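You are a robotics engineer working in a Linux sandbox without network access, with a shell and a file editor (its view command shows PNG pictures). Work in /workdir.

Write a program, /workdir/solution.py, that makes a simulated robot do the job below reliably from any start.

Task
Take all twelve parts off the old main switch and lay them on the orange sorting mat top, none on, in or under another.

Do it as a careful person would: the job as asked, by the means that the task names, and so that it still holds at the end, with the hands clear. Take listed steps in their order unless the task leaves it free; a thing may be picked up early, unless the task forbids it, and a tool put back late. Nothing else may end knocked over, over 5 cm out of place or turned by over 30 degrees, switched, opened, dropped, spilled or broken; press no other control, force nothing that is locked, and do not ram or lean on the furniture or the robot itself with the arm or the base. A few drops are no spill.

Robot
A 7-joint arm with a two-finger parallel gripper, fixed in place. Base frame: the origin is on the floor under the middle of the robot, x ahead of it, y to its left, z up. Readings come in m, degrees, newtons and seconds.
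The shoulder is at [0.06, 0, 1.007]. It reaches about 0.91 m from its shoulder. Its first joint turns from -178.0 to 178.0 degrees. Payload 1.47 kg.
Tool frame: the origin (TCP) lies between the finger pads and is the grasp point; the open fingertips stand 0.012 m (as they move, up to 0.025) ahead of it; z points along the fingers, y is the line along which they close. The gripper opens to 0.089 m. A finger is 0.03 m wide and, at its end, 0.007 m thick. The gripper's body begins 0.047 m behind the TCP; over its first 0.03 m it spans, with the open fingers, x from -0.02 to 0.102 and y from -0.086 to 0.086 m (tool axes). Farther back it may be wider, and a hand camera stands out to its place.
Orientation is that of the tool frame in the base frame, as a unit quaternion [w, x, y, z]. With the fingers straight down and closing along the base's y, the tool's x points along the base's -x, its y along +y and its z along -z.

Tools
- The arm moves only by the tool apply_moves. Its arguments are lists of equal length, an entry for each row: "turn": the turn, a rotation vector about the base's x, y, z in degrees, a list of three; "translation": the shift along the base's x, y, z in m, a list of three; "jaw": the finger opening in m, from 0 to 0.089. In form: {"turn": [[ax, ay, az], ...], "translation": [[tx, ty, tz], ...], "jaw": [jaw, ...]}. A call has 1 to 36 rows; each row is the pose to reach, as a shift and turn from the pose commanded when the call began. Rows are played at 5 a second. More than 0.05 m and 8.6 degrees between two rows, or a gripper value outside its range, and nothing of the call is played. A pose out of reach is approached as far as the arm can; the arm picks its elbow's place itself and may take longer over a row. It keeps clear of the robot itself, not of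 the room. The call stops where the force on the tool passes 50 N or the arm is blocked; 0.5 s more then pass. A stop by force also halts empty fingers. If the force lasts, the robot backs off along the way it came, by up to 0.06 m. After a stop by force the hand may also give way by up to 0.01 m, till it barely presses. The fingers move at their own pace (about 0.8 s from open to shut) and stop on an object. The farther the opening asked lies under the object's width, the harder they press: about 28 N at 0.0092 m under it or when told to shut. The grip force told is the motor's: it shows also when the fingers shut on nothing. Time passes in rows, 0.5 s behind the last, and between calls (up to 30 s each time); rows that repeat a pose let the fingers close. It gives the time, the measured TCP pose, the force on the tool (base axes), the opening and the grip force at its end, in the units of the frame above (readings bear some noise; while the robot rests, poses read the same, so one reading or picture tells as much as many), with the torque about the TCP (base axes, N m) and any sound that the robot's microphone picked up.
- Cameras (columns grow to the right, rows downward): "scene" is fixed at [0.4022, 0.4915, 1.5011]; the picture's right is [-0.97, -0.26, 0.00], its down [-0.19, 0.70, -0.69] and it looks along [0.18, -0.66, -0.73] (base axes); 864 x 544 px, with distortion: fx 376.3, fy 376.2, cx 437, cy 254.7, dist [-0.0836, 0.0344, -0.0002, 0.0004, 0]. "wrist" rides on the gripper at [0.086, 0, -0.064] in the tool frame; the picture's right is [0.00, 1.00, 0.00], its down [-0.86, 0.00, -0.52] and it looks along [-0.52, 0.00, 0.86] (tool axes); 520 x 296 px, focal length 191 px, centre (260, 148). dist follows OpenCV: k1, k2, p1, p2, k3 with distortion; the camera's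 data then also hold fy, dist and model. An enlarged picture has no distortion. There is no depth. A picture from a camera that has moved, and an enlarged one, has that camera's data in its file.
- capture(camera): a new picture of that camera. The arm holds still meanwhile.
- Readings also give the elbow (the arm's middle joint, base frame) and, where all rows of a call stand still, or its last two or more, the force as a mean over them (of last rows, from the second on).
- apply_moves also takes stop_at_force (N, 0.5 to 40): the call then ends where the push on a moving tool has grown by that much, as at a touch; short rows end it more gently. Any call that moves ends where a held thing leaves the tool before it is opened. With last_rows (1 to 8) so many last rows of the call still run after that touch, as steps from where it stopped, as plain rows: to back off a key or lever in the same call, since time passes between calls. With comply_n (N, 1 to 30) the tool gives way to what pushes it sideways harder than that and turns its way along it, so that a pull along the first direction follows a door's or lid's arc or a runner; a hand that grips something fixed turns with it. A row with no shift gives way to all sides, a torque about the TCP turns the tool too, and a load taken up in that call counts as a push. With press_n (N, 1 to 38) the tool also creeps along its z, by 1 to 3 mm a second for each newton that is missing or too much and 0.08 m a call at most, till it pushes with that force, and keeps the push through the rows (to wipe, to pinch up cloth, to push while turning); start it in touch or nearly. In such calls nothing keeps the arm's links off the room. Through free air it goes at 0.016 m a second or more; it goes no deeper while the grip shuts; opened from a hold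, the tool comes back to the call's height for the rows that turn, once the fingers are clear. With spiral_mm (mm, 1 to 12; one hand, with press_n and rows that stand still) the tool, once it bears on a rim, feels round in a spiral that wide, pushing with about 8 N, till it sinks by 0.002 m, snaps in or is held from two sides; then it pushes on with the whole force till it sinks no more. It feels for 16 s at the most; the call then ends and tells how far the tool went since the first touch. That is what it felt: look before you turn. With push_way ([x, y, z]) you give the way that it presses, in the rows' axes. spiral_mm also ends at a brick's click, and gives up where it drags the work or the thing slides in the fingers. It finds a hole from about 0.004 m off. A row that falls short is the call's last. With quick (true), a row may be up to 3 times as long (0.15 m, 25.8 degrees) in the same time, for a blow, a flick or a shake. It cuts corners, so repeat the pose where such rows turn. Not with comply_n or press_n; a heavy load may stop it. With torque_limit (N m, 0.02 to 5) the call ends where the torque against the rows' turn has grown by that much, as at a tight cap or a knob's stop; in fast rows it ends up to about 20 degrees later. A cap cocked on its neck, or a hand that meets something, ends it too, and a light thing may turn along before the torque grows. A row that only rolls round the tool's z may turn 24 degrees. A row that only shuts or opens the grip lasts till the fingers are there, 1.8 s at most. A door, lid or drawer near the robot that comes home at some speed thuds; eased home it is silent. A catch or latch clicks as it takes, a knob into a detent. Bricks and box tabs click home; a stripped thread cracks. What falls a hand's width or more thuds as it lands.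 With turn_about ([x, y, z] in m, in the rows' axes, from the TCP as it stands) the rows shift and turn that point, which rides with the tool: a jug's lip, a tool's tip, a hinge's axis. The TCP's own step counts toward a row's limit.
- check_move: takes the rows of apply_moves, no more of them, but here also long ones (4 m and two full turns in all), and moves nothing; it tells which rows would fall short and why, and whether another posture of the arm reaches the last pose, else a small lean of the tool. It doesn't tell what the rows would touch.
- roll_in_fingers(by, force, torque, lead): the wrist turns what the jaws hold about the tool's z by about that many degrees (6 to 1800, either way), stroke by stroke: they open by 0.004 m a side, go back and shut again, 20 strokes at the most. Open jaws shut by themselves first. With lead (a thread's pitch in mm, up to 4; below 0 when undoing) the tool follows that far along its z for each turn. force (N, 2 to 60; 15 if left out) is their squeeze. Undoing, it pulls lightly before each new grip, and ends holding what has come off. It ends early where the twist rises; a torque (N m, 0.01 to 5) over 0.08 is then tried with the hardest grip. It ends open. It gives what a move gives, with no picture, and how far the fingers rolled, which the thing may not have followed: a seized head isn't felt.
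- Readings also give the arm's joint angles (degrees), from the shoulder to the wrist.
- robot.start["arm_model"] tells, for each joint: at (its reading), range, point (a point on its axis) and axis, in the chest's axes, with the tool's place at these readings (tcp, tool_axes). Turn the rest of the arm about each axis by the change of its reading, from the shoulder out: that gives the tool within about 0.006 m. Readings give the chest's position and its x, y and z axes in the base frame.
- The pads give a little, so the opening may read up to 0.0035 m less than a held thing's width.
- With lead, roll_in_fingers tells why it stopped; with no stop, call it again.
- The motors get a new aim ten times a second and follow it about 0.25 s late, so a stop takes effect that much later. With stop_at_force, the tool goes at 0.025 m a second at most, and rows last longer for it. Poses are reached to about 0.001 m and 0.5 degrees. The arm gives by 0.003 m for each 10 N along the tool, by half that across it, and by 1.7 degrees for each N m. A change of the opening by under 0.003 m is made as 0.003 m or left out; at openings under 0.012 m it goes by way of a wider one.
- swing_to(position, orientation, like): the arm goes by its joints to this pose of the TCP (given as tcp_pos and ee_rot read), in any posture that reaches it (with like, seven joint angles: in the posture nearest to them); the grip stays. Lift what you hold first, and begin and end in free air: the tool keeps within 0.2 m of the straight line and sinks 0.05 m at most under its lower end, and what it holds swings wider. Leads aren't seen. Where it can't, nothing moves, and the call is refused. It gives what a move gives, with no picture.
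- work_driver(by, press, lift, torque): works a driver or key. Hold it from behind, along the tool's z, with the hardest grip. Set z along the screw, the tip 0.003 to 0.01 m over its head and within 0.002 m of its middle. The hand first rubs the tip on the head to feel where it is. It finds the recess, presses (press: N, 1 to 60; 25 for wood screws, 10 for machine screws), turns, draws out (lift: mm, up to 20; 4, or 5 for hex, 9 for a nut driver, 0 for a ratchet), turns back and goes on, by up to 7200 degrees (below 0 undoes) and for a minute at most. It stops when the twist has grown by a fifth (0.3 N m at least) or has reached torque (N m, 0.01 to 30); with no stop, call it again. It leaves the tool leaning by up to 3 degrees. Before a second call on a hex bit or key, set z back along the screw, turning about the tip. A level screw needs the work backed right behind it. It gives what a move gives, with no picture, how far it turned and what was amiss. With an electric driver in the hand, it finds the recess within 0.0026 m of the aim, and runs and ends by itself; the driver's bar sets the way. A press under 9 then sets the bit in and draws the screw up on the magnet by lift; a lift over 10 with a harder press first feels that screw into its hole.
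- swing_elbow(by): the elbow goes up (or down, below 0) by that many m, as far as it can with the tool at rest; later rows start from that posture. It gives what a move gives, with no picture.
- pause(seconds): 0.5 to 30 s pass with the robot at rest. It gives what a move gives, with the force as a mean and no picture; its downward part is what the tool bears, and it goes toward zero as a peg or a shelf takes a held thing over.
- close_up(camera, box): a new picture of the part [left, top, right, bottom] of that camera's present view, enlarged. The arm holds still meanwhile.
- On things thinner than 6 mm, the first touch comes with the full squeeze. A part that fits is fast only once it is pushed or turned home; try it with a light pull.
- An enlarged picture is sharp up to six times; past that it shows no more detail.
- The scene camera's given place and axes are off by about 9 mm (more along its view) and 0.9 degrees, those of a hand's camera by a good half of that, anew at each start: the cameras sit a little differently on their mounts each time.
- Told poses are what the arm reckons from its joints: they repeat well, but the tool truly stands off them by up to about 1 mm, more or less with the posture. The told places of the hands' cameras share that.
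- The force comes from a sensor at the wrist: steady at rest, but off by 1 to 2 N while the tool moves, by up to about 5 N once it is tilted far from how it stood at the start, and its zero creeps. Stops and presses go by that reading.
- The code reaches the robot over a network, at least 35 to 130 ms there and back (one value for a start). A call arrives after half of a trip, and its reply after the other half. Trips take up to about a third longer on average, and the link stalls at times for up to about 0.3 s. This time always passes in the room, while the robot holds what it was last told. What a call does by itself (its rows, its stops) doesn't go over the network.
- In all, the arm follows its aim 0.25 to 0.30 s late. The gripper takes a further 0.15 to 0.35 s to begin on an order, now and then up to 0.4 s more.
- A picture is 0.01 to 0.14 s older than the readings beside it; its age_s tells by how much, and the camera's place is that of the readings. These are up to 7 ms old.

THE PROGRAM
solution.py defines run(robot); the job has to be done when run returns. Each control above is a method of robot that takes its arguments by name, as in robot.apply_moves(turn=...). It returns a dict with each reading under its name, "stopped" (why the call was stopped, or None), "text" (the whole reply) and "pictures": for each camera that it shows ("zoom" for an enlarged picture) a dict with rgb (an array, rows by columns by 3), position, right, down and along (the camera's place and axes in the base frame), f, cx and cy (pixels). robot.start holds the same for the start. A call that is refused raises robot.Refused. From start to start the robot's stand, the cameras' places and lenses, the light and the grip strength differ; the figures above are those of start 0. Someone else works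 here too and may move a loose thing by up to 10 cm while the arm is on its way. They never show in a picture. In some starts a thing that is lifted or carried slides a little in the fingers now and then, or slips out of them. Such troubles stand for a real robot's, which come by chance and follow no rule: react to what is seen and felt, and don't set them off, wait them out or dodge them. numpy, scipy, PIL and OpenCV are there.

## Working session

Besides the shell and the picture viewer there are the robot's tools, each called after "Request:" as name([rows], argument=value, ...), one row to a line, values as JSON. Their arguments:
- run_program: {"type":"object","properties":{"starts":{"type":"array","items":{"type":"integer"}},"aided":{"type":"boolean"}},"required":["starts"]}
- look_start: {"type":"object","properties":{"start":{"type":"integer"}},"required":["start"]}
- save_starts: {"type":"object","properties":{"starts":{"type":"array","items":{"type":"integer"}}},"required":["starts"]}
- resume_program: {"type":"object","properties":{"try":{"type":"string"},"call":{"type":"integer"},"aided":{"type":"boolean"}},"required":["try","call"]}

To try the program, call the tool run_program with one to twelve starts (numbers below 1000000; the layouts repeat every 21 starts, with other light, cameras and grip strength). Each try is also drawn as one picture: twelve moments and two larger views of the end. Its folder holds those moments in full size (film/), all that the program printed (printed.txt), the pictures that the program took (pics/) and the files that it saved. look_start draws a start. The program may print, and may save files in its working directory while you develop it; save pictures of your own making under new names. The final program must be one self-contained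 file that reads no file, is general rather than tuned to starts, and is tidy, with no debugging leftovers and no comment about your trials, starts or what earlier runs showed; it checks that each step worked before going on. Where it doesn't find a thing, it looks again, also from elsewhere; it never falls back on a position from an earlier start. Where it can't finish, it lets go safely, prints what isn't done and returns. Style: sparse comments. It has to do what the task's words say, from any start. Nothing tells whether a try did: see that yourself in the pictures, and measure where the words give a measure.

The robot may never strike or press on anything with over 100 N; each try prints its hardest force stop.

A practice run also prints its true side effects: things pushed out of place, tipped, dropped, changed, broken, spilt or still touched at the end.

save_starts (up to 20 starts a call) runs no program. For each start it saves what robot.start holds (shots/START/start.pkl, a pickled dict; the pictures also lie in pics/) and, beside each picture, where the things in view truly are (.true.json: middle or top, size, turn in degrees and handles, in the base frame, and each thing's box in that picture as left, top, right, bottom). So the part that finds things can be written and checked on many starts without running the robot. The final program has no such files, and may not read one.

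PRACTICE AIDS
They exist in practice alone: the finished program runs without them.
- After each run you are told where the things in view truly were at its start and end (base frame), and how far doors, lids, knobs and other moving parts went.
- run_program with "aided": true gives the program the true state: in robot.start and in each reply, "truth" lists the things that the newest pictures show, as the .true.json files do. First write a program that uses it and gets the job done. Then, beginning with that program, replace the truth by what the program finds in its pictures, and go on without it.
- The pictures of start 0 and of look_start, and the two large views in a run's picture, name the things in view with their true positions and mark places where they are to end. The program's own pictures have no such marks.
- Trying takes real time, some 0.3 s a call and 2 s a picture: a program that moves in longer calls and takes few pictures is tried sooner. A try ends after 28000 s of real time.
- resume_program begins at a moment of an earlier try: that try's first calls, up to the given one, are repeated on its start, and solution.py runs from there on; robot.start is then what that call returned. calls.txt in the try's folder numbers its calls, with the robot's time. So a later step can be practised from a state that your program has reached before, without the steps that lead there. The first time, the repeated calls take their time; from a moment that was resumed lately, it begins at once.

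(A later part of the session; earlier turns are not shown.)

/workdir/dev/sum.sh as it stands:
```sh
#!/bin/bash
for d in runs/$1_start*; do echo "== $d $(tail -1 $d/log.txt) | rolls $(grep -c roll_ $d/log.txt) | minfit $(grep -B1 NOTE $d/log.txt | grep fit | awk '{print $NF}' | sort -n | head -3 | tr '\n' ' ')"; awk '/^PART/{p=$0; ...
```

```bash
cd /workdir; dev/sum.sh 013 | grep -v 'dev drop'
```

```text
== runs/013_start0 All twelve parts lie on the mat. | rolls 6 | minfit 0.02 0.04 0.05 
PART 1 screw still in the switch 0
DROP at row 6
LOOK 55
PART 2 strap still in the switch 0
LOOK 86
NOTE 1 screw lying astray [ 0.7303 -0.2171  0.7588] tilt 80 ('err', array([-30.,  91.,   1.]), 79)
PART 1 screw lying astray 1
the grip missed the screw
LOOK 111
NOTE 1 screw lying astray [0.4622 0.0306 0.7552] tilt 83 ('err', array([-260.,  -49.,  -29.]), 79)
PART 3 bridge still in the switch 0
LOOK 142
NOTE 1 screw lying astray [0.7212 0.0801 0.7849] tilt 80 ('err', array([-1.,  0.,  1.]), 79)
PART 4 bridge still in the switch 0
DROP at row 14
LOOK 168
NOTE 1 screw lying astray [0.7212 0.0802 0.7848] tilt 80 ('err', array([-1.,  0.,  1.]), 79)
NOTE 4 bridge on the mat [ 0.7029 -0.0422  0.7721] tilt 1 ('err', array([-0.,  1.,  0.]), 0)
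PART 5 bridge still in the switch 0
LOOK 200
NOTE 1 screw lying astray [0.7211 0.0804 0.7853] tilt 76 ('err', array([-1.,  0.,  1.]), 79)
PART 6 terminal still in the switch 0
DROP at row 18
LOOK 227
NOTE 1 screw on the mat [ 0.7476 -0.0995  0.7592] tilt 83 ('err', array([  26., -179.,  -25.]), 79)
NOTE 6 terminal lying astray [ 0.7506 -0.0981  0.7681] tilt 70 ('err', array([1., 1., 3.]), 0)
PART 6 terminal lying astray 1
the grip missed the terminal
LOOK 253
NOTE 1 screw lying astray [0.7215 0.0801 0.7852] tilt 77 ('err', array([-0.,  0.,  1.]), 79)
NOTE 6 terminal on the mat [ 0.7503 -0.0979  0.7659] tilt 3 ('err', array([0., 0., 1.]), 0)
PART 7 terminal still in the switch 0
DROP at row 16
LOOK 281
NOTE 1 screw on the mat [ 0.7957 -0.1524  0.7659] tilt 26 ('err', array([ 36., 156.,   8.]), 79)
NOTE 6 terminal on the mat [ 0.7168 -0.0664  0.7656] tilt 1 ('err', array([-0.,  1.,  1.]), 0)
NOTE 7 terminal lying astray [ 0.7896 -0.1621  0.7642] tilt 82 ('err', array([-2., -8., -1.]), 0)
PART 7 terminal lying astray 1
the fingers did not get round the terminal
LOOK 307
NOTE 7 terminal lying astray [ 0.7893 -0.1622  0.7643] tilt 81 ('err', array([-3., -8., -1.]), 0)
PART 8 terminal still in the switch 0
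DROP at row 11
LOOK 335
NOTE 7 terminal lying astray [ 0.6698 -0.0234  0.7686] tilt 90 ('err', array([-0.,  1.,  2.]), 90)
NOTE 8 terminal lying astray [ 0.7845 -0.1608  0.7617] tilt 90 ('err', array([-8., -7., -3.]), 0)
PART 8 terminal lying astray 1
NOTE 8 terminal on the mat [ 0.8247 -0.0857  0.7665] tilt 7 ('err', array([1., 0., 2.]), 0)
LOOK 366
NOTE 1 screw lying astray [0.7212 0.0802 0.7848] tilt 79 ('err', array([-1.,  0.,  1.]), 79)
NOTE 7 terminal lying astray [ 0.67   -0.0235  0.7686] tilt 90 ('err', array([0., 1., 2.]), 90)
PART 9 terminal still in the switch 0
LOOK 398
NOTE 1 screw lying astray [0.7212 0.0807 0.7848] tilt 79 ('err', array([-1.,  1.,  1.]), 79)
NOTE 7 terminal lying astray [ 0.67   -0.0232  0.7686] tilt 90 ('err', array([0., 1., 2.]), 90)
PART 10 terminal still in the switch 0
DROP at row 11
LOOK 424
NOTE 1 screw lying astray [0.7215 0.0801 0.7848] tilt 79 ('err', array([-1.,  0.,  1.]), 79)
NOTE 7 terminal lying astray [0.6938 0.0572 0.7875] tilt 90 ('err', array([-0.,  0.,  1.]), 90)
NOTE 10 terminal lying astray [ 0.67   -0.0235  0.7686] tilt 90 ('err', array([-0.,  0.,  2.]), 90)
PART 10 terminal lying astray 1
NOTE 10 terminal on the mat [ 0.6502 -0.244   0.7633] tilt 89 ('err', array([-1., -0.,  1.]), 90)
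LOOK 455
NOTE 1 screw lying astray [0.7213 0.0806 0.7848] tilt 79 ('err', array([-1.,  1.,  1.]), 79)
NOTE 7 terminal lying astray [0.6937 0.0573 0.7875] tilt 90 ('err', array([-0.,  0.,  1.]), 90)
PART 11 terminal still in the switch 0
DROP at row 12
LOOK 481
NOTE 1 screw lying astray [0.7213 0.0802 0.7848] tilt 79 ('err', array([-1.,  0.,  1.]), 79)
NOTE 7 terminal lying astray [ 0.764  -0.0067  0.7616] tilt 1 ('err', array([-0., -1.,  1.]), 180)
NOTE 11 terminal lying astray [0.6938 0.0572 0.7875] tilt 90 ('err', array([-0.,  0.,  1.]), 90)
PART 11 terminal lying astray 1
NOTE 11 terminal on the mat [ 0.7732 -0.0862  0.7617] tilt 89 ('err', array([1., 1., 1.]), 90)
LOOK 512
NOTE 1 screw lying astray [0.721  0.0804 0.7848] tilt 79 ('err', array([-1.,  0.,  1.]), 79)
NOTE 7 terminal lying astray [ 0.7642 -0.0061  0.7615] tilt 0 ('err', array([ 0., -0.,  1.]), 180)
PART 1 screw lying astray 2
NOTE 1 screw on the mat [ 0.6943 -0.1532  0.7602] tilt 70 ('err', array([1., 1., 2.]), 79)
LOOK 542
NOTE 7 terminal lying astray [ 0.7642 -0.0064  0.7615] tilt 0 ('err', array([ 0., -0.,  1.]), 180)
PART 7 terminal lying astray 2
NOTE 7 terminal on the mat [ 0.6514 -0.2008  0.7657] tilt 1 ('err', array([-1.,  0.,  1.]), 180)
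== runs/013_start1 Not done: terminal still in the switch | rolls 6 | minfit 0.04 0.07 0.1 
PART 3 bridge still in the switch 0
DROP at row 2
LOOK 74
NOTE 3 bridge lying astray [ 0.6835 -0.3491  0.7677] tilt 75 ('err', array([  54., -269.,  -21.]), 0)
PART 3 bridge lying astray 1
the grip missed the bridge
LOOK 100
NOTE 3 bridge lying astray [ 0.6666 -0.3205  0.7632] tilt 76 ('err', array([  37., -241.,  -26.]), 0)
PART 4 bridge still in the switch 0
LOOK 131
NOTE 3 bridge lying astray [ 0.6667 -0.3192  0.7629] tilt 77 ('err', array([103., 131.,   3.]), 87)
PART 5 bridge still in the switch 0
DROP at row 20
LOOK 157
NOTE 3 bridge on the mat [ 0.6195 -0.2205  0.7721] tilt 1 ('err', array([-0.,  1.,  0.]), 0)
NOTE 5 bridge lying astray [ 0.6668 -0.3209  0.7632] tilt 77 ('err', array([  47., -100.,   -9.]), 0)
PART 5 bridge lying astray 1
the grip missed the bridge
LOOK 183
NOTE 5 bridge lying astray [ 0.6675 -0.3164  0.7632] tilt 77 ('err', array([ 47., -95.,  -9.]), 0)
PART 6 terminal still in the switch 0
LOOK 216
NOTE 5 bridge lying astray [ 0.6392 -0.0797  0.7993] tilt 28 ('err', array([-1., -1.,  0.]), 27)
PART 7 terminal still in the switch 0
no room to grip the terminal
LOOK 237
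NOTE 5 bridge lying astray [ 0.6392 -0.0797  0.7993] tilt 28 ('err', array([-1., -1.,  0.]), 27)
PART 7 terminal still in the switch 1
no room to grip the terminal
LOOK 258
NOTE 5 bridge lying astray [ 0.6667 -0.3373  0.7631] tilt 76 ('err', array([  47., -116.,   -9.]), 0)
PART 8 terminal still in the switch 0
LOOK 290
NOTE 5 bridge lying astray [ 0.6428 -0.0861  0.7948] tilt 57 ('err', array([-0., -0.,  1.]), 56)
PART 9 terminal still in the switch 0
DROP at row 18
LOOK 316
NOTE 5 bridge lying astray [ 0.6433 -0.0859  0.7945] tilt 64 ('err', array([-1.,  0., -1.]), 63)
NOTE 9 terminal lying astray [ 0.6571 -0.1818  0.766 ] tilt 73 ('err', array([-1.,  0.,  1.]), 74)
PART 9 terminal lying astray 1
NOTE 9 terminal on the mat [ 0.6119 -0.354   0.7618] tilt 89 ('err', array([-0., -0., -0.]), 90)
LOOK 347
NOTE 5 bridge lying astray [ 0.6431 -0.086   0.7946] tilt 65 ('err', array([-1.,  0., -0.]), 63)
PART 10 terminal still in the switch 0
DROP at row 15
LOOK 373
NOTE 5 bridge lying astray [ 0.6429 -0.0858  0.7947] tilt 65 ('err', array([-1.,  0., -0.]), 63)
NOTE 10 terminal lying astray [ 0.5777 -0.1491  0.7575] tilt 90 ('err', array([-1., -0.,  1.]), 90)
PART 10 terminal lying astray 1
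NOTE 10 terminal on the mat [ 0.5399 -0.3808  0.7617] tilt 90 ('err', array([-0.,  1.,  1.]), 90)
LOOK 405
NOTE 5 bridge lying astray [ 0.6432 -0.086   0.7948] tilt 66 ('err', array([-1., -0., -0.]), 63)
PART 11 terminal still in the switch 0
the grip missed the terminal
LOOK 430
NOTE 5 bridge lying astray [ 0.6431 -0.0859  0.7946] tilt 65 ('err', array([-1.,  0., -0.]), 63)
PART 11 terminal still in the switch 1
the grip missed the terminal
LOOK 456
NOTE 5 bridge lying astray [ 0.6431 -0.0862  0.7946] tilt 65 ('err', array([-1., -0., -0.]), 63)
PART 5 bridge lying astray 2
the bridge did not get to the mat: None
LOOK 485
NOTE 5 bridge on the mat [ 0.5736 -0.3063  0.772 ] tilt 0 ('err', array([-1., -0.,  0.]), 180)
PART 7 terminal still in the switch 2
DROP at row 21
LOOK 512
NOTE 7 terminal on the mat [ 0.5293 -0.2631  0.7625] tilt 90 ('err', array([-1., -0.,  1.]), 90)
PART 11 terminal still in the switch 2
the grip missed the terminal
PART 11 terminal still in the switch 3
the grip missed the terminal
PART 11 terminal still in the switch 4
the grip missed the terminal
PART 11 terminal still in the switch 5
the grip missed the terminal
PART 11 terminal still in the switch 6
the grip missed the terminal
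PART 11 terminal still in the switch 7
the grip missed the terminal
Not done: terminal still in the switch
== runs/013_start3 Not done: terminal lying astray | rolls 6 | minfit 0.03 0.05 0.05 
PART 0 screw still in the switch 0
DROP at row 14
LOOK 38
NOTE 0 screw on the mat [ 0.7256 -0.2409  0.7587] tilt 80 ('err', array([1., 1., 1.]), 79)
PART 1 screw still in the switch 0
DROP at row 15
LOOK 72
NOTE 1 screw lying astray [ 0.7356 -0.1552  0.7547] tilt 79 ('err', array([-0.,  2.,  1.]), 79)
PART 1 screw lying astray 1
the fingers did not get round the screw
LOOK 96
NOTE 1 screw lying astray [ 0.7356 -0.1552  0.7548] tilt 79 ('err', array([-0.,  2.,  1.]), 79)
PART 2 strap still in the switch 0
LOOK 127
NOTE 1 screw lying astray [ 0.7357 -0.1552  0.7548] tilt 79 ('err', array([-0.,  2.,  1.]), 79)
PART 3 bridge still in the switch 0
DROP at row 14
LOOK 153
NOTE 1 screw lying astray [ 0.7356 -0.1553  0.7548] tilt 80 ('err', array([-0.,  2.,  1.]), 79)
NOTE 3 bridge lying astray [ 0.7243 -0.2101  0.7602] tilt 86 ('err', array([0., 1., 0.]), 87)
PART 3 bridge lying astray 1
DROP at row 8
LOOK 180
NOTE 1 screw lying astray [ 0.7354 -0.1552  0.7547] tilt 80 ('err', array([-1.,  2.,  1.]), 79)
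NOTE 3 bridge on the mat [ 0.7145 -0.2753  0.7602] tilt 86 ('err', array([1., 2., 0.]), 87)
PART 4 bridge still in the switch 0
DROP at row 21
LOOK 207
NOTE 1 screw lying astray [ 0.7357 -0.1555  0.7548] tilt 79 ('err', array([-0.,  1.,  1.]), 79)
NOTE 4 bridge lying astray [ 0.6563 -0.3788  0.7665] tilt 64 ('err', array([ -58., -103.,    7.]), 87)
PART 4 bridge lying astray 1
the grip missed the bridge
LOOK 233
NOTE 1 screw lying astray [ 0.7357 -0.1552  0.7548] tilt 79 ('err', array([-0.,  2.,  1.]), 79)
NOTE 2 strap lying astray [ 0.6493 -0.3079  0.7586] tilt 0 ('err', array([ 0., 17.,  1.]), 0)
NOTE 4 bridge lying astray [ 0.6547 -0.3599  0.7689] tilt 80 ('err', array([-59., -84.,   9.]), 87)
PART 2 strap lying astray 0
NOTE 2 strap on the mat [ 0.7081 -0.4475  0.7585] tilt 0 ('err', array([1., 0., 0.]), 0)
LOOK 264
NOTE 1 screw lying astray [ 0.7359 -0.1551  0.7549] tilt 79 ('err', array([-0.,  2.,  1.]), 79)
NOTE 4 bridge lying astray [ 0.7122 -0.2703  0.7706] tilt 87 ('err', array([ 0.,  2., -0.]), 93)
PART 5 bridge still in the switch 0
LOOK 294
NOTE 1 screw lying astray [ 0.7353 -0.1548  0.7549] tilt 79 ('err', array([-1.,  2.,  1.]), 79)
NOTE 4 bridge lying astray [ 0.712  -0.2707  0.7706] tilt 85 ('err', array([ 0.,  1., -0.]), 93)
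PART 6 terminal still in the switch 0
LOOK 326
NOTE 1 screw lying astray [ 0.7354 -0.155   0.7548] tilt 80 ('err', array([-1.,  2.,  1.]), 79)
NOTE 4 bridge lying astray [ 0.7118 -0.2705  0.7705] tilt 87 ('err', array([-0.,  2., -0.]), 93)
PART 7 terminal still in the switch 0
DROP at row 5
LOOK 353
NOTE 1 screw lying astray [ 0.7354 -0.1549  0.7548] tilt 80 ('err', array([-1.,  2.,  1.]), 79)
NOTE 4 bridge lying astray [ 0.7121 -0.2708  0.7705] tilt 87 ('err', array([ 0.,  1., -0.]), 93)
NOTE 7 terminal lying astray [ 0.7578 -0.0788  0.7821] tilt 4 ('err', array([1., 1., 0.]), 0)
PART 7 terminal lying astray 1
NOTE 7 terminal on the mat [ 0.6826 -0.3448  0.7655] tilt 1 ('err', array([-0.,  1.,  1.]), 0)
LOOK 385
NOTE 1 screw lying astray [ 0.7357 -0.1551  0.7548] tilt 79 ('err', array([-0.,  2.,  1.]), 79)
NOTE 4 bridge lying astray [ 0.712  -0.2704  0.7705] tilt 87 ('err', array([-0.,  2., -0.]), 93)
PART 8 terminal still in the switch 0
LOOK 417
NOTE 1 screw lying astray [ 0.7356 -0.1552  0.755 ] tilt 78 ('err', array([-0.,  2.,  1.]), 79)
NOTE 4 bridge lying astray [ 0.712  -0.2706  0.7708] tilt 84 ('err', array([ 0.,  1., -0.]), 93)
PART 9 terminal still in the switch 0
the terminal did not get to the mat: stopped in row 17: the held thing left the tool; the commanded pose is now the measured one
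LOOK 443
NOTE 1 screw lying astray [ 0.7354 -0.1552  0.7547] tilt 79 ('err', array([-1.,  2.,  1.]), 79)
NOTE 4 bridge lying astray [ 0.696  -0.1838  0.7641] tilt 74 ('err', array([-16.,  88.,  -7.]), 93)
NOTE 9 terminal lying astray [ 0.736  -0.2683  0.7653] tilt 89 ('err', array([ 41., -77.,   4.]), 90)
PART 9 terminal lying astray 1
the fingers did not get round the terminal
LOOK 468
NOTE 1 screw lying astray [ 0.7353 -0.155   0.7548] tilt 79 ('err', array([-1.,  2.,  1.]), 79)
NOTE 4 bridge lying astray [ 0.6961 -0.1834  0.7637] tilt 74 ('err', array([-16.,  89.,  -7.]), 93)
NOTE 9 terminal lying astray [ 0.7359 -0.2681  0.7651] tilt 89 ('err', array([ 41., -77.,   4.]), 90)
PART 10 terminal still in the switch 0
LOOK 499
NOTE 1 screw lying astray [ 0.7354 -0.1551  0.7548] tilt 80 ('err', array([-1.,  2.,  1.]), 79)
NOTE 4 bridge lying astray [ 0.6962 -0.1834  0.7633] tilt 76 ('err', array([-16.,  89.,  -8.]), 93)
NOTE 9 terminal lying astray [ 0.7362 -0.2681  0.7655] tilt 88 ('err', array([ 41., -77.,   5.]), 90)
PART 11 terminal still in the switch 0
DROP at row 20
LOOK 525
NOTE 1 screw lying astray [ 0.7354 -0.1551  0.7547] tilt 79 ('err', array([-1.,  2.,  1.]), 79)
NOTE 4 bridge lying astray [ 0.6962 -0.1836  0.7634] tilt 75 ('err', array([-16.,  88.,  -8.]), 93)
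NOTE 9 terminal on the mat [ 0.6525 -0.2151  0.7654] tilt 0 ('err', array([1., 1., 0.]), 0)
NOTE 11 terminal lying astray [ 0.7353 -0.2664  0.7649] tilt 90 ('err', array([ 40., -75.,   4.]), 90)
PART 11 terminal lying astray 1
the fingers did not get round the terminal
LOOK 551
NOTE 1 screw lying astray [ 0.7356 -0.1551  0.7549] tilt 78 ('err', array([-0.,  2.,  1.]), 79)
NOTE 4 bridge lying astray [ 0.6954 -0.1835  0.7634] tilt 75 ('err', array([-17.,  90.,  -8.]), 93)
NOTE 11 terminal lying astray [ 0.736  -0.2687  0.7652] tilt 87 ('err', array([ 41., -78.,   4.]), 90)
PART 1 screw lying astray 2
the grip missed the screw
LOOK 577
NOTE 1 screw lying astray [ 0.7284 -0.1528  0.7549] tilt 78 ('err', array([-1.,  2.,  1.]), 79)
NOTE 4 bridge lying astray [ 0.696  -0.1833  0.7637] tilt 74 ('err', array([-16.,  90.,  -7.]), 93)
NOTE 11 terminal lying astray [ 0.736  -0.2681  0.7656] tilt 87 ('err', array([ 41., -77.,   5.]), 90)
PART 1 screw lying astray 3
the fingers did not get round the screw
LOOK 602
NOTE 1 screw lying astray [ 0.7284 -0.1531  0.7548] tilt 79 ('err', array([-1.,  2.,  1.]), 79)
NOTE 4 bridge lying astray [ 0.6962 -0.1839  0.764 ] tilt 74 ('err', array([-16.,  89.,  -7.]), 93)
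NOTE 11 terminal lying astray [ 0.7366 -0.2682  0.765 ] tilt 88 ('err', array([ 42., -77.,   4.]), 90)
PART 4 bridge lying astray 2
the bridge did not get to the mat: None
LOOK 628
NOTE 1 screw lying astray [ 0.7284 -0.1531  0.7548] tilt 80 ('err', array([-1.,  2.,  1.]), 79)
NOTE 4 bridge lying astray [ 0.7243 -0.2106  0.7609] tilt 84 ('err', array([ 12.,  62., -10.]), 93)
NOTE 11 terminal lying astray [ 0.7359 -0.2687  0.7653] tilt 86 ('err', array([ 15., -60.,   4.]), 90)
PART 4 bridge lying astray 3
the grip missed the bridge
LOOK 654
NOTE 1 screw lying astray [ 0.7284 -0.1532  0.7547] tilt 80 ('err', array([-1.,  2.,  1.]), 79)
NOTE 4 bridge lying astray [ 0.7273 -0.2099  0.7604] tilt 88 ('err', array([ 15.,  63., -11.]), 93)
NOTE 11 terminal lying astray [ 0.7364 -0.2682  0.7652] tilt 87 ('err', array([ 12., -59.,   4.]), 90)
PART 11 terminal lying astray 2
the fingers did not get round the terminal
LOOK 679
NOTE 1 screw lying astray [ 0.7282 -0.1531  0.7547] tilt 80 ('err', array([-1.,  2.,  1.]), 79)
NOTE 4 bridge lying astray [ 0.7279 -0.2105  0.7602] tilt 86 ('err', array([ 15.,  63., -11.]), 93)
NOTE 11 terminal lying astray [ 0.7355 -0.2676  0.7646] tilt 88 ('err', array([ 12., -59.,   4.]), 90)
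PART 11 terminal lying astray 3
the fingers did not get round the terminal
LOOK 704
NOTE 1 screw lying astray [ 0.7283 -0.1528  0.7547] tilt 80 ('err', array([-1.,  2.,  1.]), 79)
NOTE 4 bridge lying astray [ 0.7276 -0.2097  0.7616] tilt 88 ('err', array([15., 63., -9.]), 93)
NOTE 11 terminal lying astray [ 0.7353 -0.2666  0.7652] tilt 89 ('err', array([ 11., -58.,   4.]), 90)
PART 1 screw lying astray 4
the grip missed the screw
LOOK 730
NOTE 1 screw lying astray [ 0.7266 -0.1524  0.7547] tilt 79 ('err', array([-0.,  2.,  1.]), 79)
NOTE 4 bridge lying astray [ 0.7273 -0.21    0.7606] tilt 89 ('err', array([ 14.,  63., -10.]), 93)
NOTE 11 terminal lying astray [ 0.7363 -0.2689  0.7658] tilt 86 ('err', array([ 12., -60.,   5.]), 90)
PART 1 screw lying astray 5
DROP at row 19
LOOK 757
NOTE 1 screw on the mat [ 0.7451 -0.3626  0.7598] tilt 72 ('err', array([0., 1., 2.]), 79)
NOTE 4 bridge lying astray [ 0.7275 -0.2109  0.7602] tilt 87 ('err', array([ 14.,  62., -11.]), 93)
NOTE 11 terminal lying astray [ 0.7363 -0.2682  0.7654] tilt 86 ('err', array([ 12., -59.,   4.]), 90)
PART 4 bridge lying astray 4
the grip missed the bridge
LOOK 783
NOTE 4 bridge lying astray [ 0.7302 -0.2099  0.7608] tilt 87 ('err', array([ 17.,  63., -10.]), 93)
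NOTE 11 terminal lying astray [ 0.736  -0.2687  0.7653] tilt 87 ('err', array([  9., -60.,   4.]), 90)
PART 4 bridge lying astray 5
the grip missed the bridge
LOOK 809
NOTE 4 bridge on the mat [ 0.7291 -0.2004  0.7608] tilt 88 ('err', array([ 16.,  73., -10.]), 93)
NOTE 11 terminal lying astray [ 0.736  -0.2682  0.7651] tilt 88 ('err', array([  6., -60.,   4.]), 90)
PART 11 terminal lying astray 4
the fingers did not get round the terminal
LOOK 834
NOTE 11 terminal lying astray [ 0.7356 -0.2674  0.765 ] tilt 88 ('err', array([  6., -59.,   4.]), 90)
PART 11 terminal lying astray 5
the fingers did not get round the terminal
LOOK 859
NOTE 11 terminal lying astray [ 0.7356 -0.2675  0.7649] tilt 87 ('err', array([  6., -59.,   4.]), 90)
PART 11 terminal lying astray 6
the fingers did not get round the terminal
LOOK 884
NOTE 11 terminal lying astray [ 0.7358 -0.2675  0.7647] tilt 88 ('err', array([  6., -60.,   4.]), 90)
PART 11 terminal lying astray 7
the fingers did not get round the terminal
LOOK 909
NOTE 11 terminal lying astray [ 0.7351 -0.2682  0.7649] tilt 89 ('err', array([  5., -60.,   4.]), 90)
Not done: terminal lying astray
== runs/013_start6 All twelve parts lie on the mat. | rolls 6 | minfit 0.06 0.06 0.06 
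PART 0 screw still in the switch 0
DROP at row 7
LOOK 38
NOTE 0 screw lying astray [ 0.6887 -0.0526  0.761 ] tilt 2 ('err', array([-0., -1.,  1.]), 0)
PART 0 screw lying astray 1
DROP at row 8
LOOK 65
NOTE 0 screw on the mat [ 0.7181 -0.1277  0.7593] tilt 79 ('err', array([ 0., -2.,  1.]), 79)
PART 3 bridge still in the switch 0
DROP at row 8
LOOK 118
NOTE 3 bridge lying astray [0.8006 0.0007 0.7685] tilt 0 ('err', array([-0., -1.,  1.]), 180)
PART 3 bridge lying astray 1
NOTE 3 bridge on the mat [ 0.6311 -0.3494  0.7726] tilt 1 ('err', array([ 0., -1.,  1.]), 180)
PART 5 bridge still in the switch 0
DROP at row 11
LOOK 163
NOTE 5 bridge lying astray [0.6817 0.0341 0.7913] tilt 67 ('err', array([-0., -1.,  0.]), 67)
PART 5 bridge lying astray 1
DROP at row 2
LOOK 190
NOTE 5 bridge lying astray [0.6741 0.0276 0.7867] tilt 86 ('err', array([ 0., -1.,  1.]), 87)
PART 6 terminal still in the switch 0
the fingers did not get round the terminal
LOOK 214
NOTE 5 bridge lying astray [0.674  0.0278 0.7867] tilt 86 ('err', array([-0., -1.,  1.]), 87)
PART 6 terminal still in the switch 1
the fingers did not get round the terminal
LOOK 238
NOTE 5 bridge lying astray [0.6741 0.0277 0.7867] tilt 86 ('err', array([ 0., -1.,  1.]), 87)
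PART 7 terminal still in the switch 0
LOOK 269
NOTE 5 bridge lying astray [0.6727 0.0277 0.7867] tilt 86 ('err', array([-0., -0.,  1.]), 87)
PART 8 terminal still in the switch 0
DROP at row 3
LOOK 295
NOTE 5 bridge lying astray [0.6733 0.0248 0.7867] tilt 87 ('err', array([ 0., -1.,  1.]), 87)
NOTE 8 terminal lying astray [0.653  0.0488 0.7822] tilt 1 ('err', array([ 0., -1.,  0.]), 0)
PART 8 terminal lying astray 1
DROP at row 4
LOOK 323
NOTE 5 bridge lying astray [0.6733 0.023  0.7869] tilt 89 ('err', array([-1., -1.,  1.]), 87)
NOTE 8 terminal lying astray [0.6666 0.0545 0.789 ] tilt 90 ('err', array([ 1., -0.,  1.]), 90)
PART 9 terminal still in the switch 0
LOOK 354
NOTE 5 bridge lying astray [0.6735 0.0232 0.7869] tilt 89 ('err', array([-0., -1.,  1.]), 87)
NOTE 8 terminal lying astray [0.6664 0.0545 0.789 ] tilt 90 ('err', array([ 0., -0.,  1.]), 90)
PART 10 terminal still in the switch 0
DROP at row 3
LOOK 380
NOTE 5 bridge lying astray [0.6735 0.0232 0.7869] tilt 89 ('err', array([-0., -1.,  1.]), 87)
NOTE 8 terminal lying astray [0.6667 0.0547 0.789 ] tilt 90 ('err', array([ 1., -0.,  1.]), 90)
NOTE 10 terminal lying astray [0.6529 0.0793 0.7823] tilt 2 ('err', array([-0., -1.,  0.]), 0)
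PART 10 terminal lying astray 1
NOTE 10 terminal on the mat [ 0.6118 -0.2964  0.7661] tilt 1 ('err', array([-1., -2.,  1.]), 0)
LOOK 411
NOTE 5 bridge lying astray [0.6732 0.0232 0.787 ] tilt 89 ('err', array([-1., -1.,  1.]), 87)
NOTE 8 terminal lying astray [0.6665 0.054  0.789 ] tilt 90 ('err', array([-0., -1.,  1.]), 90)
PART 11 terminal still in the switch 0
LOOK 441
NOTE 5 bridge lying astray [0.6739 0.0232 0.7867] tilt 86 ('err', array([-0., -1.,  1.]), 87)
NOTE 8 terminal lying astray [0.667  0.0541 0.789 ] tilt 90 ('err', array([-0., -1.,  1.]), 90)
PART 5 bridge lying astray 2
NOTE 5 bridge on the mat [ 0.6127 -0.2459  0.761 ] tilt 86 ('err', array([ 1., -1.,  1.]), 87)
LOOK 471
NOTE 8 terminal lying astray [0.6666 0.054  0.789 ] tilt 90 ('err', array([-0., -1.,  1.]), 90)
PART 8 terminal lying astray 2
NOTE 8 terminal on the mat [ 0.6604 -0.193   0.7631] tilt 89 ('err', array([-1., -2.,  1.]), 90)
PART 6 terminal still in the switch 2
NOTE 6 terminal on the mat [ 0.5633 -0.3491  0.766 ] tilt 0 ('err', array([-1., -1.,  1.]), 0)
== runs/013_start8 Not done: terminal still in the switch, terminal still in the switch | rolls 8 | minfit 0.06 0.07 0.08 
PART 0 screw still in the switch 0
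DROP at row 12
LOOK 41
NOTE 0 screw on the mat [ 0.5915 -0.0486  0.7545] tilt 77 ('err', array([ 3.,  2., -4.]), 79)
PART 6 terminal still in the switch 0
the fingers did not get round the terminal
PART 6 terminal still in the switch 1
DROP at row 6
LOOK 131
NOTE 6 terminal lying astray [0.5567 0.0784 0.7839] tilt 90 ('err', array([ 1.,  1., -3.]), 90)
PART 7 terminal still in the switch 0
the fingers did not get round the terminal
LOOK 155
NOTE 6 terminal lying astray [0.556  0.078  0.7839] tilt 86 ('err', array([ 0.,  1., -3.]), 90)
PART 7 terminal still in the switch 1
NOTE 7 terminal on the mat [ 0.6624 -0.2582  0.7567] tilt 90 ('err', array([-1., -1., -8.]), 0)
LOOK 187
NOTE 6 terminal lying astray [0.5566 0.079  0.7839] tilt 88 ('err', array([ 1.,  2., -3.]), 90)
PART 8 terminal still in the switch 0
the fingers did not get round the terminal
LOOK 210
NOTE 6 terminal lying astray [0.5578 0.0801 0.7838] tilt 88 ('err', array([ 2.,  3., -3.]), 90)
PART 8 terminal still in the switch 1
the fingers did not get round the terminal
LOOK 234
NOTE 6 terminal lying astray [0.558  0.0798 0.7839] tilt 87 ('err', array([ 2.,  3., -3.]), 90)
PART 9 terminal still in the switch 0
the fingers did not get round the terminal
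LOOK 259
NOTE 6 terminal lying astray [0.5581 0.0795 0.7841] tilt 86 ('err', array([ 2.,  2., -3.]), 90)
PART 9 terminal still in the switch 1
the fingers did not get round the terminal
LOOK 284
NOTE 6 terminal lying astray [0.5581 0.0796 0.784 ] tilt 87 ('err', array([ 2.,  3., -3.]), 90)
PART 10 terminal still in the switch 0
the fingers did not get round the terminal
LOOK 309
NOTE 6 terminal lying astray [0.5578 0.0793 0.7841] tilt 85 ('err', array([ 2.,  2., -3.]), 90)
PART 10 terminal still in the switch 1
the fingers did not get round the terminal
LOOK 334
NOTE 6 terminal lying astray [0.5582 0.0795 0.7841] tilt 85 ('err', array([ 2.,  3., -3.]), 90)
PART 11 terminal still in the switch 0
the fingers did not get round the terminal
LOOK 359
NOTE 6 terminal lying astray [0.5578 0.0794 0.784 ] tilt 87 ('err', array([ 2.,  2., -3.]), 90)
PART 11 terminal still in the switch 1
the fingers did not get round the terminal
LOOK 384
NOTE 6 terminal lying astray [0.5572 0.0781 0.7841] tilt 90 ('err', array([ 1.,  1., -3.]), 90)
PART 6 terminal lying astray 2
NOTE 6 terminal on the mat [ 0.6454 -0.081   0.757 ] tilt 89 ('err', array([ 1.,  1., -4.]), 90)
PART 8 terminal still in the switch 2
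the fingers did not get round the terminal
PART 8 terminal still in the switch 3
DROP at row 11
LOOK 427
NOTE 8 terminal on the mat [ 0.5334 -0.0404  0.7568] tilt 90 ('err', array([ 1., -0., -4.]), 90)
PART 9 terminal still in the switch 2
the fingers did not get round the terminal
PART 9 terminal still in the switch 3
the fingers did not get round the terminal
PART 10 terminal still in the switch 2
the fingers did not get round the terminal
PART 10 terminal still in the switch 3
the fingers did not get round the terminal
PART 11 terminal still in the switch 2
DROP at row 10
LOOK 469
NOTE 11 terminal lying astray [0.584  0.0484 0.8137] tilt 7 ('err', array([ 2., -1., -3.]), 0)
PART 11 terminal lying astray 3
NOTE 11 terminal on the mat [ 0.4749 -0.2938  0.7609] tilt 1 ('err', array([-0., -3., -4.]), 0)
PART 9 terminal still in the switch 4
the fingers did not get round the terminal
PART 9 terminal still in the switch 5
the fingers did not get round the terminal
PART 10 terminal still in the switch 4
the fingers did not get round the terminal
PART 10 terminal still in the switch 5
the fingers did not get round the terminal
PART 9 terminal still in the switch 6
the fingers did not get round the terminal
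PART 9 terminal still in the switch 7
the fingers did not get round the terminal
PART 10 terminal still in the switch 6
the fingers did not get round the terminal
PART 10 terminal still in the switch 7
the fingers did not get round the terminal
Not done: terminal still in the switch, terminal still in the switch
```

```bash
cd /workdir; grep -h SWITCH runs/01[23]_start*/log.txt | cut -c1-130; sed -n 1,10p runs/013_start8/log.txt | cut -c1-170; echo; grep -B4 'did not get to the mat: None' runs/013_start[13]/log.txt -h | cut -c1-190; echo; awk '/PART 1 screw lying/{n=6} n>0{print; n--}' runs/013_start3/log.txt | grep -v travel | cut -c1-200 | head -16;  awk '/PART 11 terminal still in the switch 0/{n=6} n>0{print; n--}' runs/013_start1/log.txt | cut -c1-200
```

```text
SWITCH [0.7297 0.1003 0.7505] -0.16 [ 0.0037  0.0008 -0.0137  0.4518 -0.7511 -0.1621] MAT [ 0.7149 -0.1848  0.7545] 0.0 tall 2461
SWITCH [ 0.6292 -0.05    0.7508] -0.17 [ 0.003   0.0039  0.0094  0.1292  0.0757 -0.01  ] MAT [ 0.6145 -0.3348  0.7548] -0.38197326
SWITCH [ 0.7303 -0.0488  0.7502] -0.01 [0.004  0.0079 0.0028 0.3408 0.9349 0.2336] MAT [ 0.7156 -0.3344  0.7542] 0.0 tall 2465
SWITCH [0.5799 0.0007 0.7499] -0.11 [ 0.0014 -0.0009 -0.0004  0.262   0.1718 -0.2003] MAT [ 0.5646 -0.2839  0.7539] 0.0 tall 2462
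SWITCH [0.7297 0.1003 0.7505] -0.14 [ 0.0037  0.0005 -0.0137  0.3994 -0.752  -0.2039] MAT [ 0.7146 -0.1846  0.7545] 0.0 tall 2462
SWITCH [ 0.6293 -0.0499  0.7505] -0.12 [ 0.0026  0.0034  0.0096  0.0642  0.1411 -0.0424] MAT [ 0.6147 -0.3348  0.7545] 0.0 tall 24
SWITCH [ 0.7302 -0.0488  0.7504] -0.0 [0.004  0.0081 0.0028 0.3592 0.943  0.2359] MAT [ 0.7164 -0.3349  0.7544] 0.0 tall 2465
SWITCH [0.68  0.049 0.751] -0.07 [0.0028 0.0028 0.0059 0.0687 0.6549 0.1786] MAT [ 0.6637 -0.2366  0.755 ] 0.0 tall 2464
SWITCH [0.5806 0.1002 0.7457] 0.25 [-0.0035 -0.0037  0.0006  0.3157 -0.2261 -0.7189] MAT [ 0.5652 -0.1863  0.7497] 0.0 tall 4924
#1 find_switch<work apply  t1 [0.4567, -0.0765, 1.1199] F [0.2, 0.4, 0.0] w 0.0888 0.0 J [-101, -44, 57, 103, 36, 101, 136]  
#2 swing<find_switch<work swing  t5 [0.5598, 0.0004, 1.1503] F [-0.3, 0.0, 0.2] w 0.0888 0.1 J [0, -11, 0, 105, 0, 66, 0]  
#4 travel<measure_switch<find_switch<work apply  t8 [0.4967, 0.0908, 1.0767] F [-0.2, 0.1, -0.1] w 0.0888 0.1 J [4, -22, 8, 127, -1, 55, 13]  
#7 travel<measure_switch<find_switch<work apply  t12 [0.5166, 0.1681, 1.0285] F [0.0, 0.3, 0.5] w 0.0888 0.0 J [14, -4, 4, 114, 8, 63, -46]  
#10 travel<measure_switch<find_switch<work apply  t17 [0.4507, 0.1343, 0.9592] F [-0.1, 0.7, 0.0] w 0.0888 0.0 J [6, -7, 17, 125, -10, 66, 118]  
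#13 travel<measure_switch<find_switch<work apply  t21 [0.582, 0.0994, 0.9396] F [0.0, 0.2, 0.1] w 0.0888 0.1 J [-1, 17, 14, 99, -3, 69, 13]  
#16 travel<measure_switch<find_switch<work apply  t23 [0.5258, -0.0192, 0.9046] F [-0.4, 0.1, 0.4] w 0.0888 0.1 J [-9, -6, 6, 141, 3, 27, -5]  
#19 travel<find_mat<work apply  t26 [0.5259, -0.019, 1.0844] F [-0.2, 0.0, 0.4] w 0.0888 0.1 J [-9, -17, 5, 120, 3, 58, -5]  
#20 travel<find_mat<work apply  t28 [0.5307, -0.1872, 1.0833] F [0.3, 0.3, 0.1] w 0.0888 0.1 J [-15, -7, -9, 110, 6, 62, -26]  
#22 travel<find_mat<work apply  t30 [0.5148, -0.3263, 1.0249] F [-0.2, 0.2, 0.1] w 0.0888 0.0 J [-23, 7, -17, 102, 13, 60, -45]  

#479 travel<grip<transfer<work apply  t1484 [0.6419, -0.0888, 0.8531] F [0.8, -0.1, 0.5] w 0.0424 0.1 J [-53, 46, 59, 94, -42, 65, -47]  
#480 feel_down<grip<transfer<work apply {'stop_at_force': 4} t1487 [0.6423, -0.0891, 0.8095] F [0.8, -0.3, 0.3] w 0.0424 0.0 J [-52, 49, 55, 95, -45, 61, -46]  
#481 grip<transfer<work apply  t1489 [0.6439, -0.0897, 0.8106] F [4.0, -1.5, 0.6] w 0.0381 26.2 J [-52, 49, 55, 95, -45, 60, -46]  
#482 carry<transfer<work apply  t1494 [0.5746, -0.2962, 0.8034] F [2.3, 5.3, 11.4] w 0.0099 25.9 J [-75, 53, 59, 94, -49, 62, -92]  ['heard: pop']
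the bridge did not get to the mat: None
--
#625 travel<grip<transfer<work apply  t1902 [0.6964, -0.1839, 0.8095] F [0.7, -0.6, -0.2] w 0.0436 0.2 J [-49, 63, 57, 70, -52, 72, 7]  
#626 feel_down<grip<transfer<work apply {'stop_at_force': 4} t1905 [0.6963, -0.1839, 0.7802] F [0.3, -1.1, 0.2] w 0.0436 0.0 J [-48, 65, 55, 71, -53, 69, 8]  
#627 grip<transfer<work apply  t1911 [0.6961, -0.1827, 0.7803] F [0.0, 1.6, 0.3] w 0.0264 24.1 J [-48, 65, 55, 71, -53, 69, 8]  
#628 carry<transfer<work apply  t1914 [0.7931, -0.2493, 0.7902] F [0.4, -0.8, 0.3] w 0.0 18.4 J [-38, 77, 53, 42, -52, 61, -6]  
the bridge did not get to the mat: None

PART 1 screw lying astray 1
#96 feel_down<grip<transfer<work apply {'stop_at_force': 4} t549 [0.7267, -0.1547, 0.7806] F [-0.2, -0.8, 0.3] w 0.0104 0.1 J [-14, 56, 2, 64, -2, 60, -5] stopped in row 9: the force on the tool chang
the fingers did not get round the screw
LOOK 96
PART 1 screw lying astray 2
#575 feel_down<grip<transfer<work apply {'stop_at_force': 4} t1773 [0.7428, -0.1565, 0.7855] F [0.1, -0.8, 2.2] w 0.0116 0.0 J [-35, 69, 45, 51, -38, 72, 98]  
#576 grip<transfer<work apply  t1774 [0.7428, -0.1566, 0.7851] F [0.7, -1.1, 2.1] w 0.0 19.5 J [-35, 69, 45, 51, -38, 72, 98]  
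#577 grip<transfer<work apply  t1776 [0.7432, -0.1568, 0.7855] F [1.6, -0.9, 2.9] w 0.0116 0.0 J [-35, 69, 45, 51, -38, 72, 98]  
the grip missed the screw
PART 1 screw lying astray 3
#601 feel_down<grip<transfer<work apply {'stop_at_force': 4} t1840 [0.7296, -0.1526, 0.7839] F [0.0, -0.4, 0.9] w 0.026 0.1 J [-41, 72, 62, 59, -60, 77, -68] stopped in row 8: the force on the tool ch
#602 feel_down<grip<transfer<work apply {'stop_at_force': 4} t1842 [0.7293, -0.1529, 0.7839] F [0.5, -0.9, 0.1] w 0.026 0.1 J [-42, 72, 62, 60, -60, 76, -68] stopped in row 3: the force on the tool ch
the fingers did not get round the screw
LOOK 602
PART 1 screw lying astray 4
#728 feel_down<grip<transfer<work apply {'stop_at_force': 4} t2177 [0.7359, -0.1516, 0.7842] F [0.4, -1.0, -0.4] w 0.012 0.0 J [-36, 68, 50, 56, -48, 73, 109]  
PART 11 terminal still in the switch 0
#427 travel<grip<transfer<work apply  t1364 [0.6567, -0.02, 0.8297] F [1.2, -0.1, 0.3] w 0.0243 0.0 J [-40, 45, 50, 93, -38, 60, 21]  
#428 feel_down<grip<transfer<work apply {'stop_at_force': 4} t1366 [0.6566, -0.0197, 0.8072] F [0.9, 0.1, 0.4] w 0.0243 0.2 J [-39, 46, 48, 94, -39, 58, 22]  
#429 grip<transfer<work apply  t1368 [0.6566, -0.0197, 0.8073] F [0.9, 0.1, 0.3] w 0.0 21.0 J [-39, 46, 48, 94, -39, 58, 22]  
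#430 grip<transfer<work apply  t1370 [0.6566, -0.0196, 0.8073] F [0.9, 0.2, 0.4] w 0.0248 0.0 J [-39, 46, 48, 94, -39, 58, 22]  
the grip missed the terminal
```

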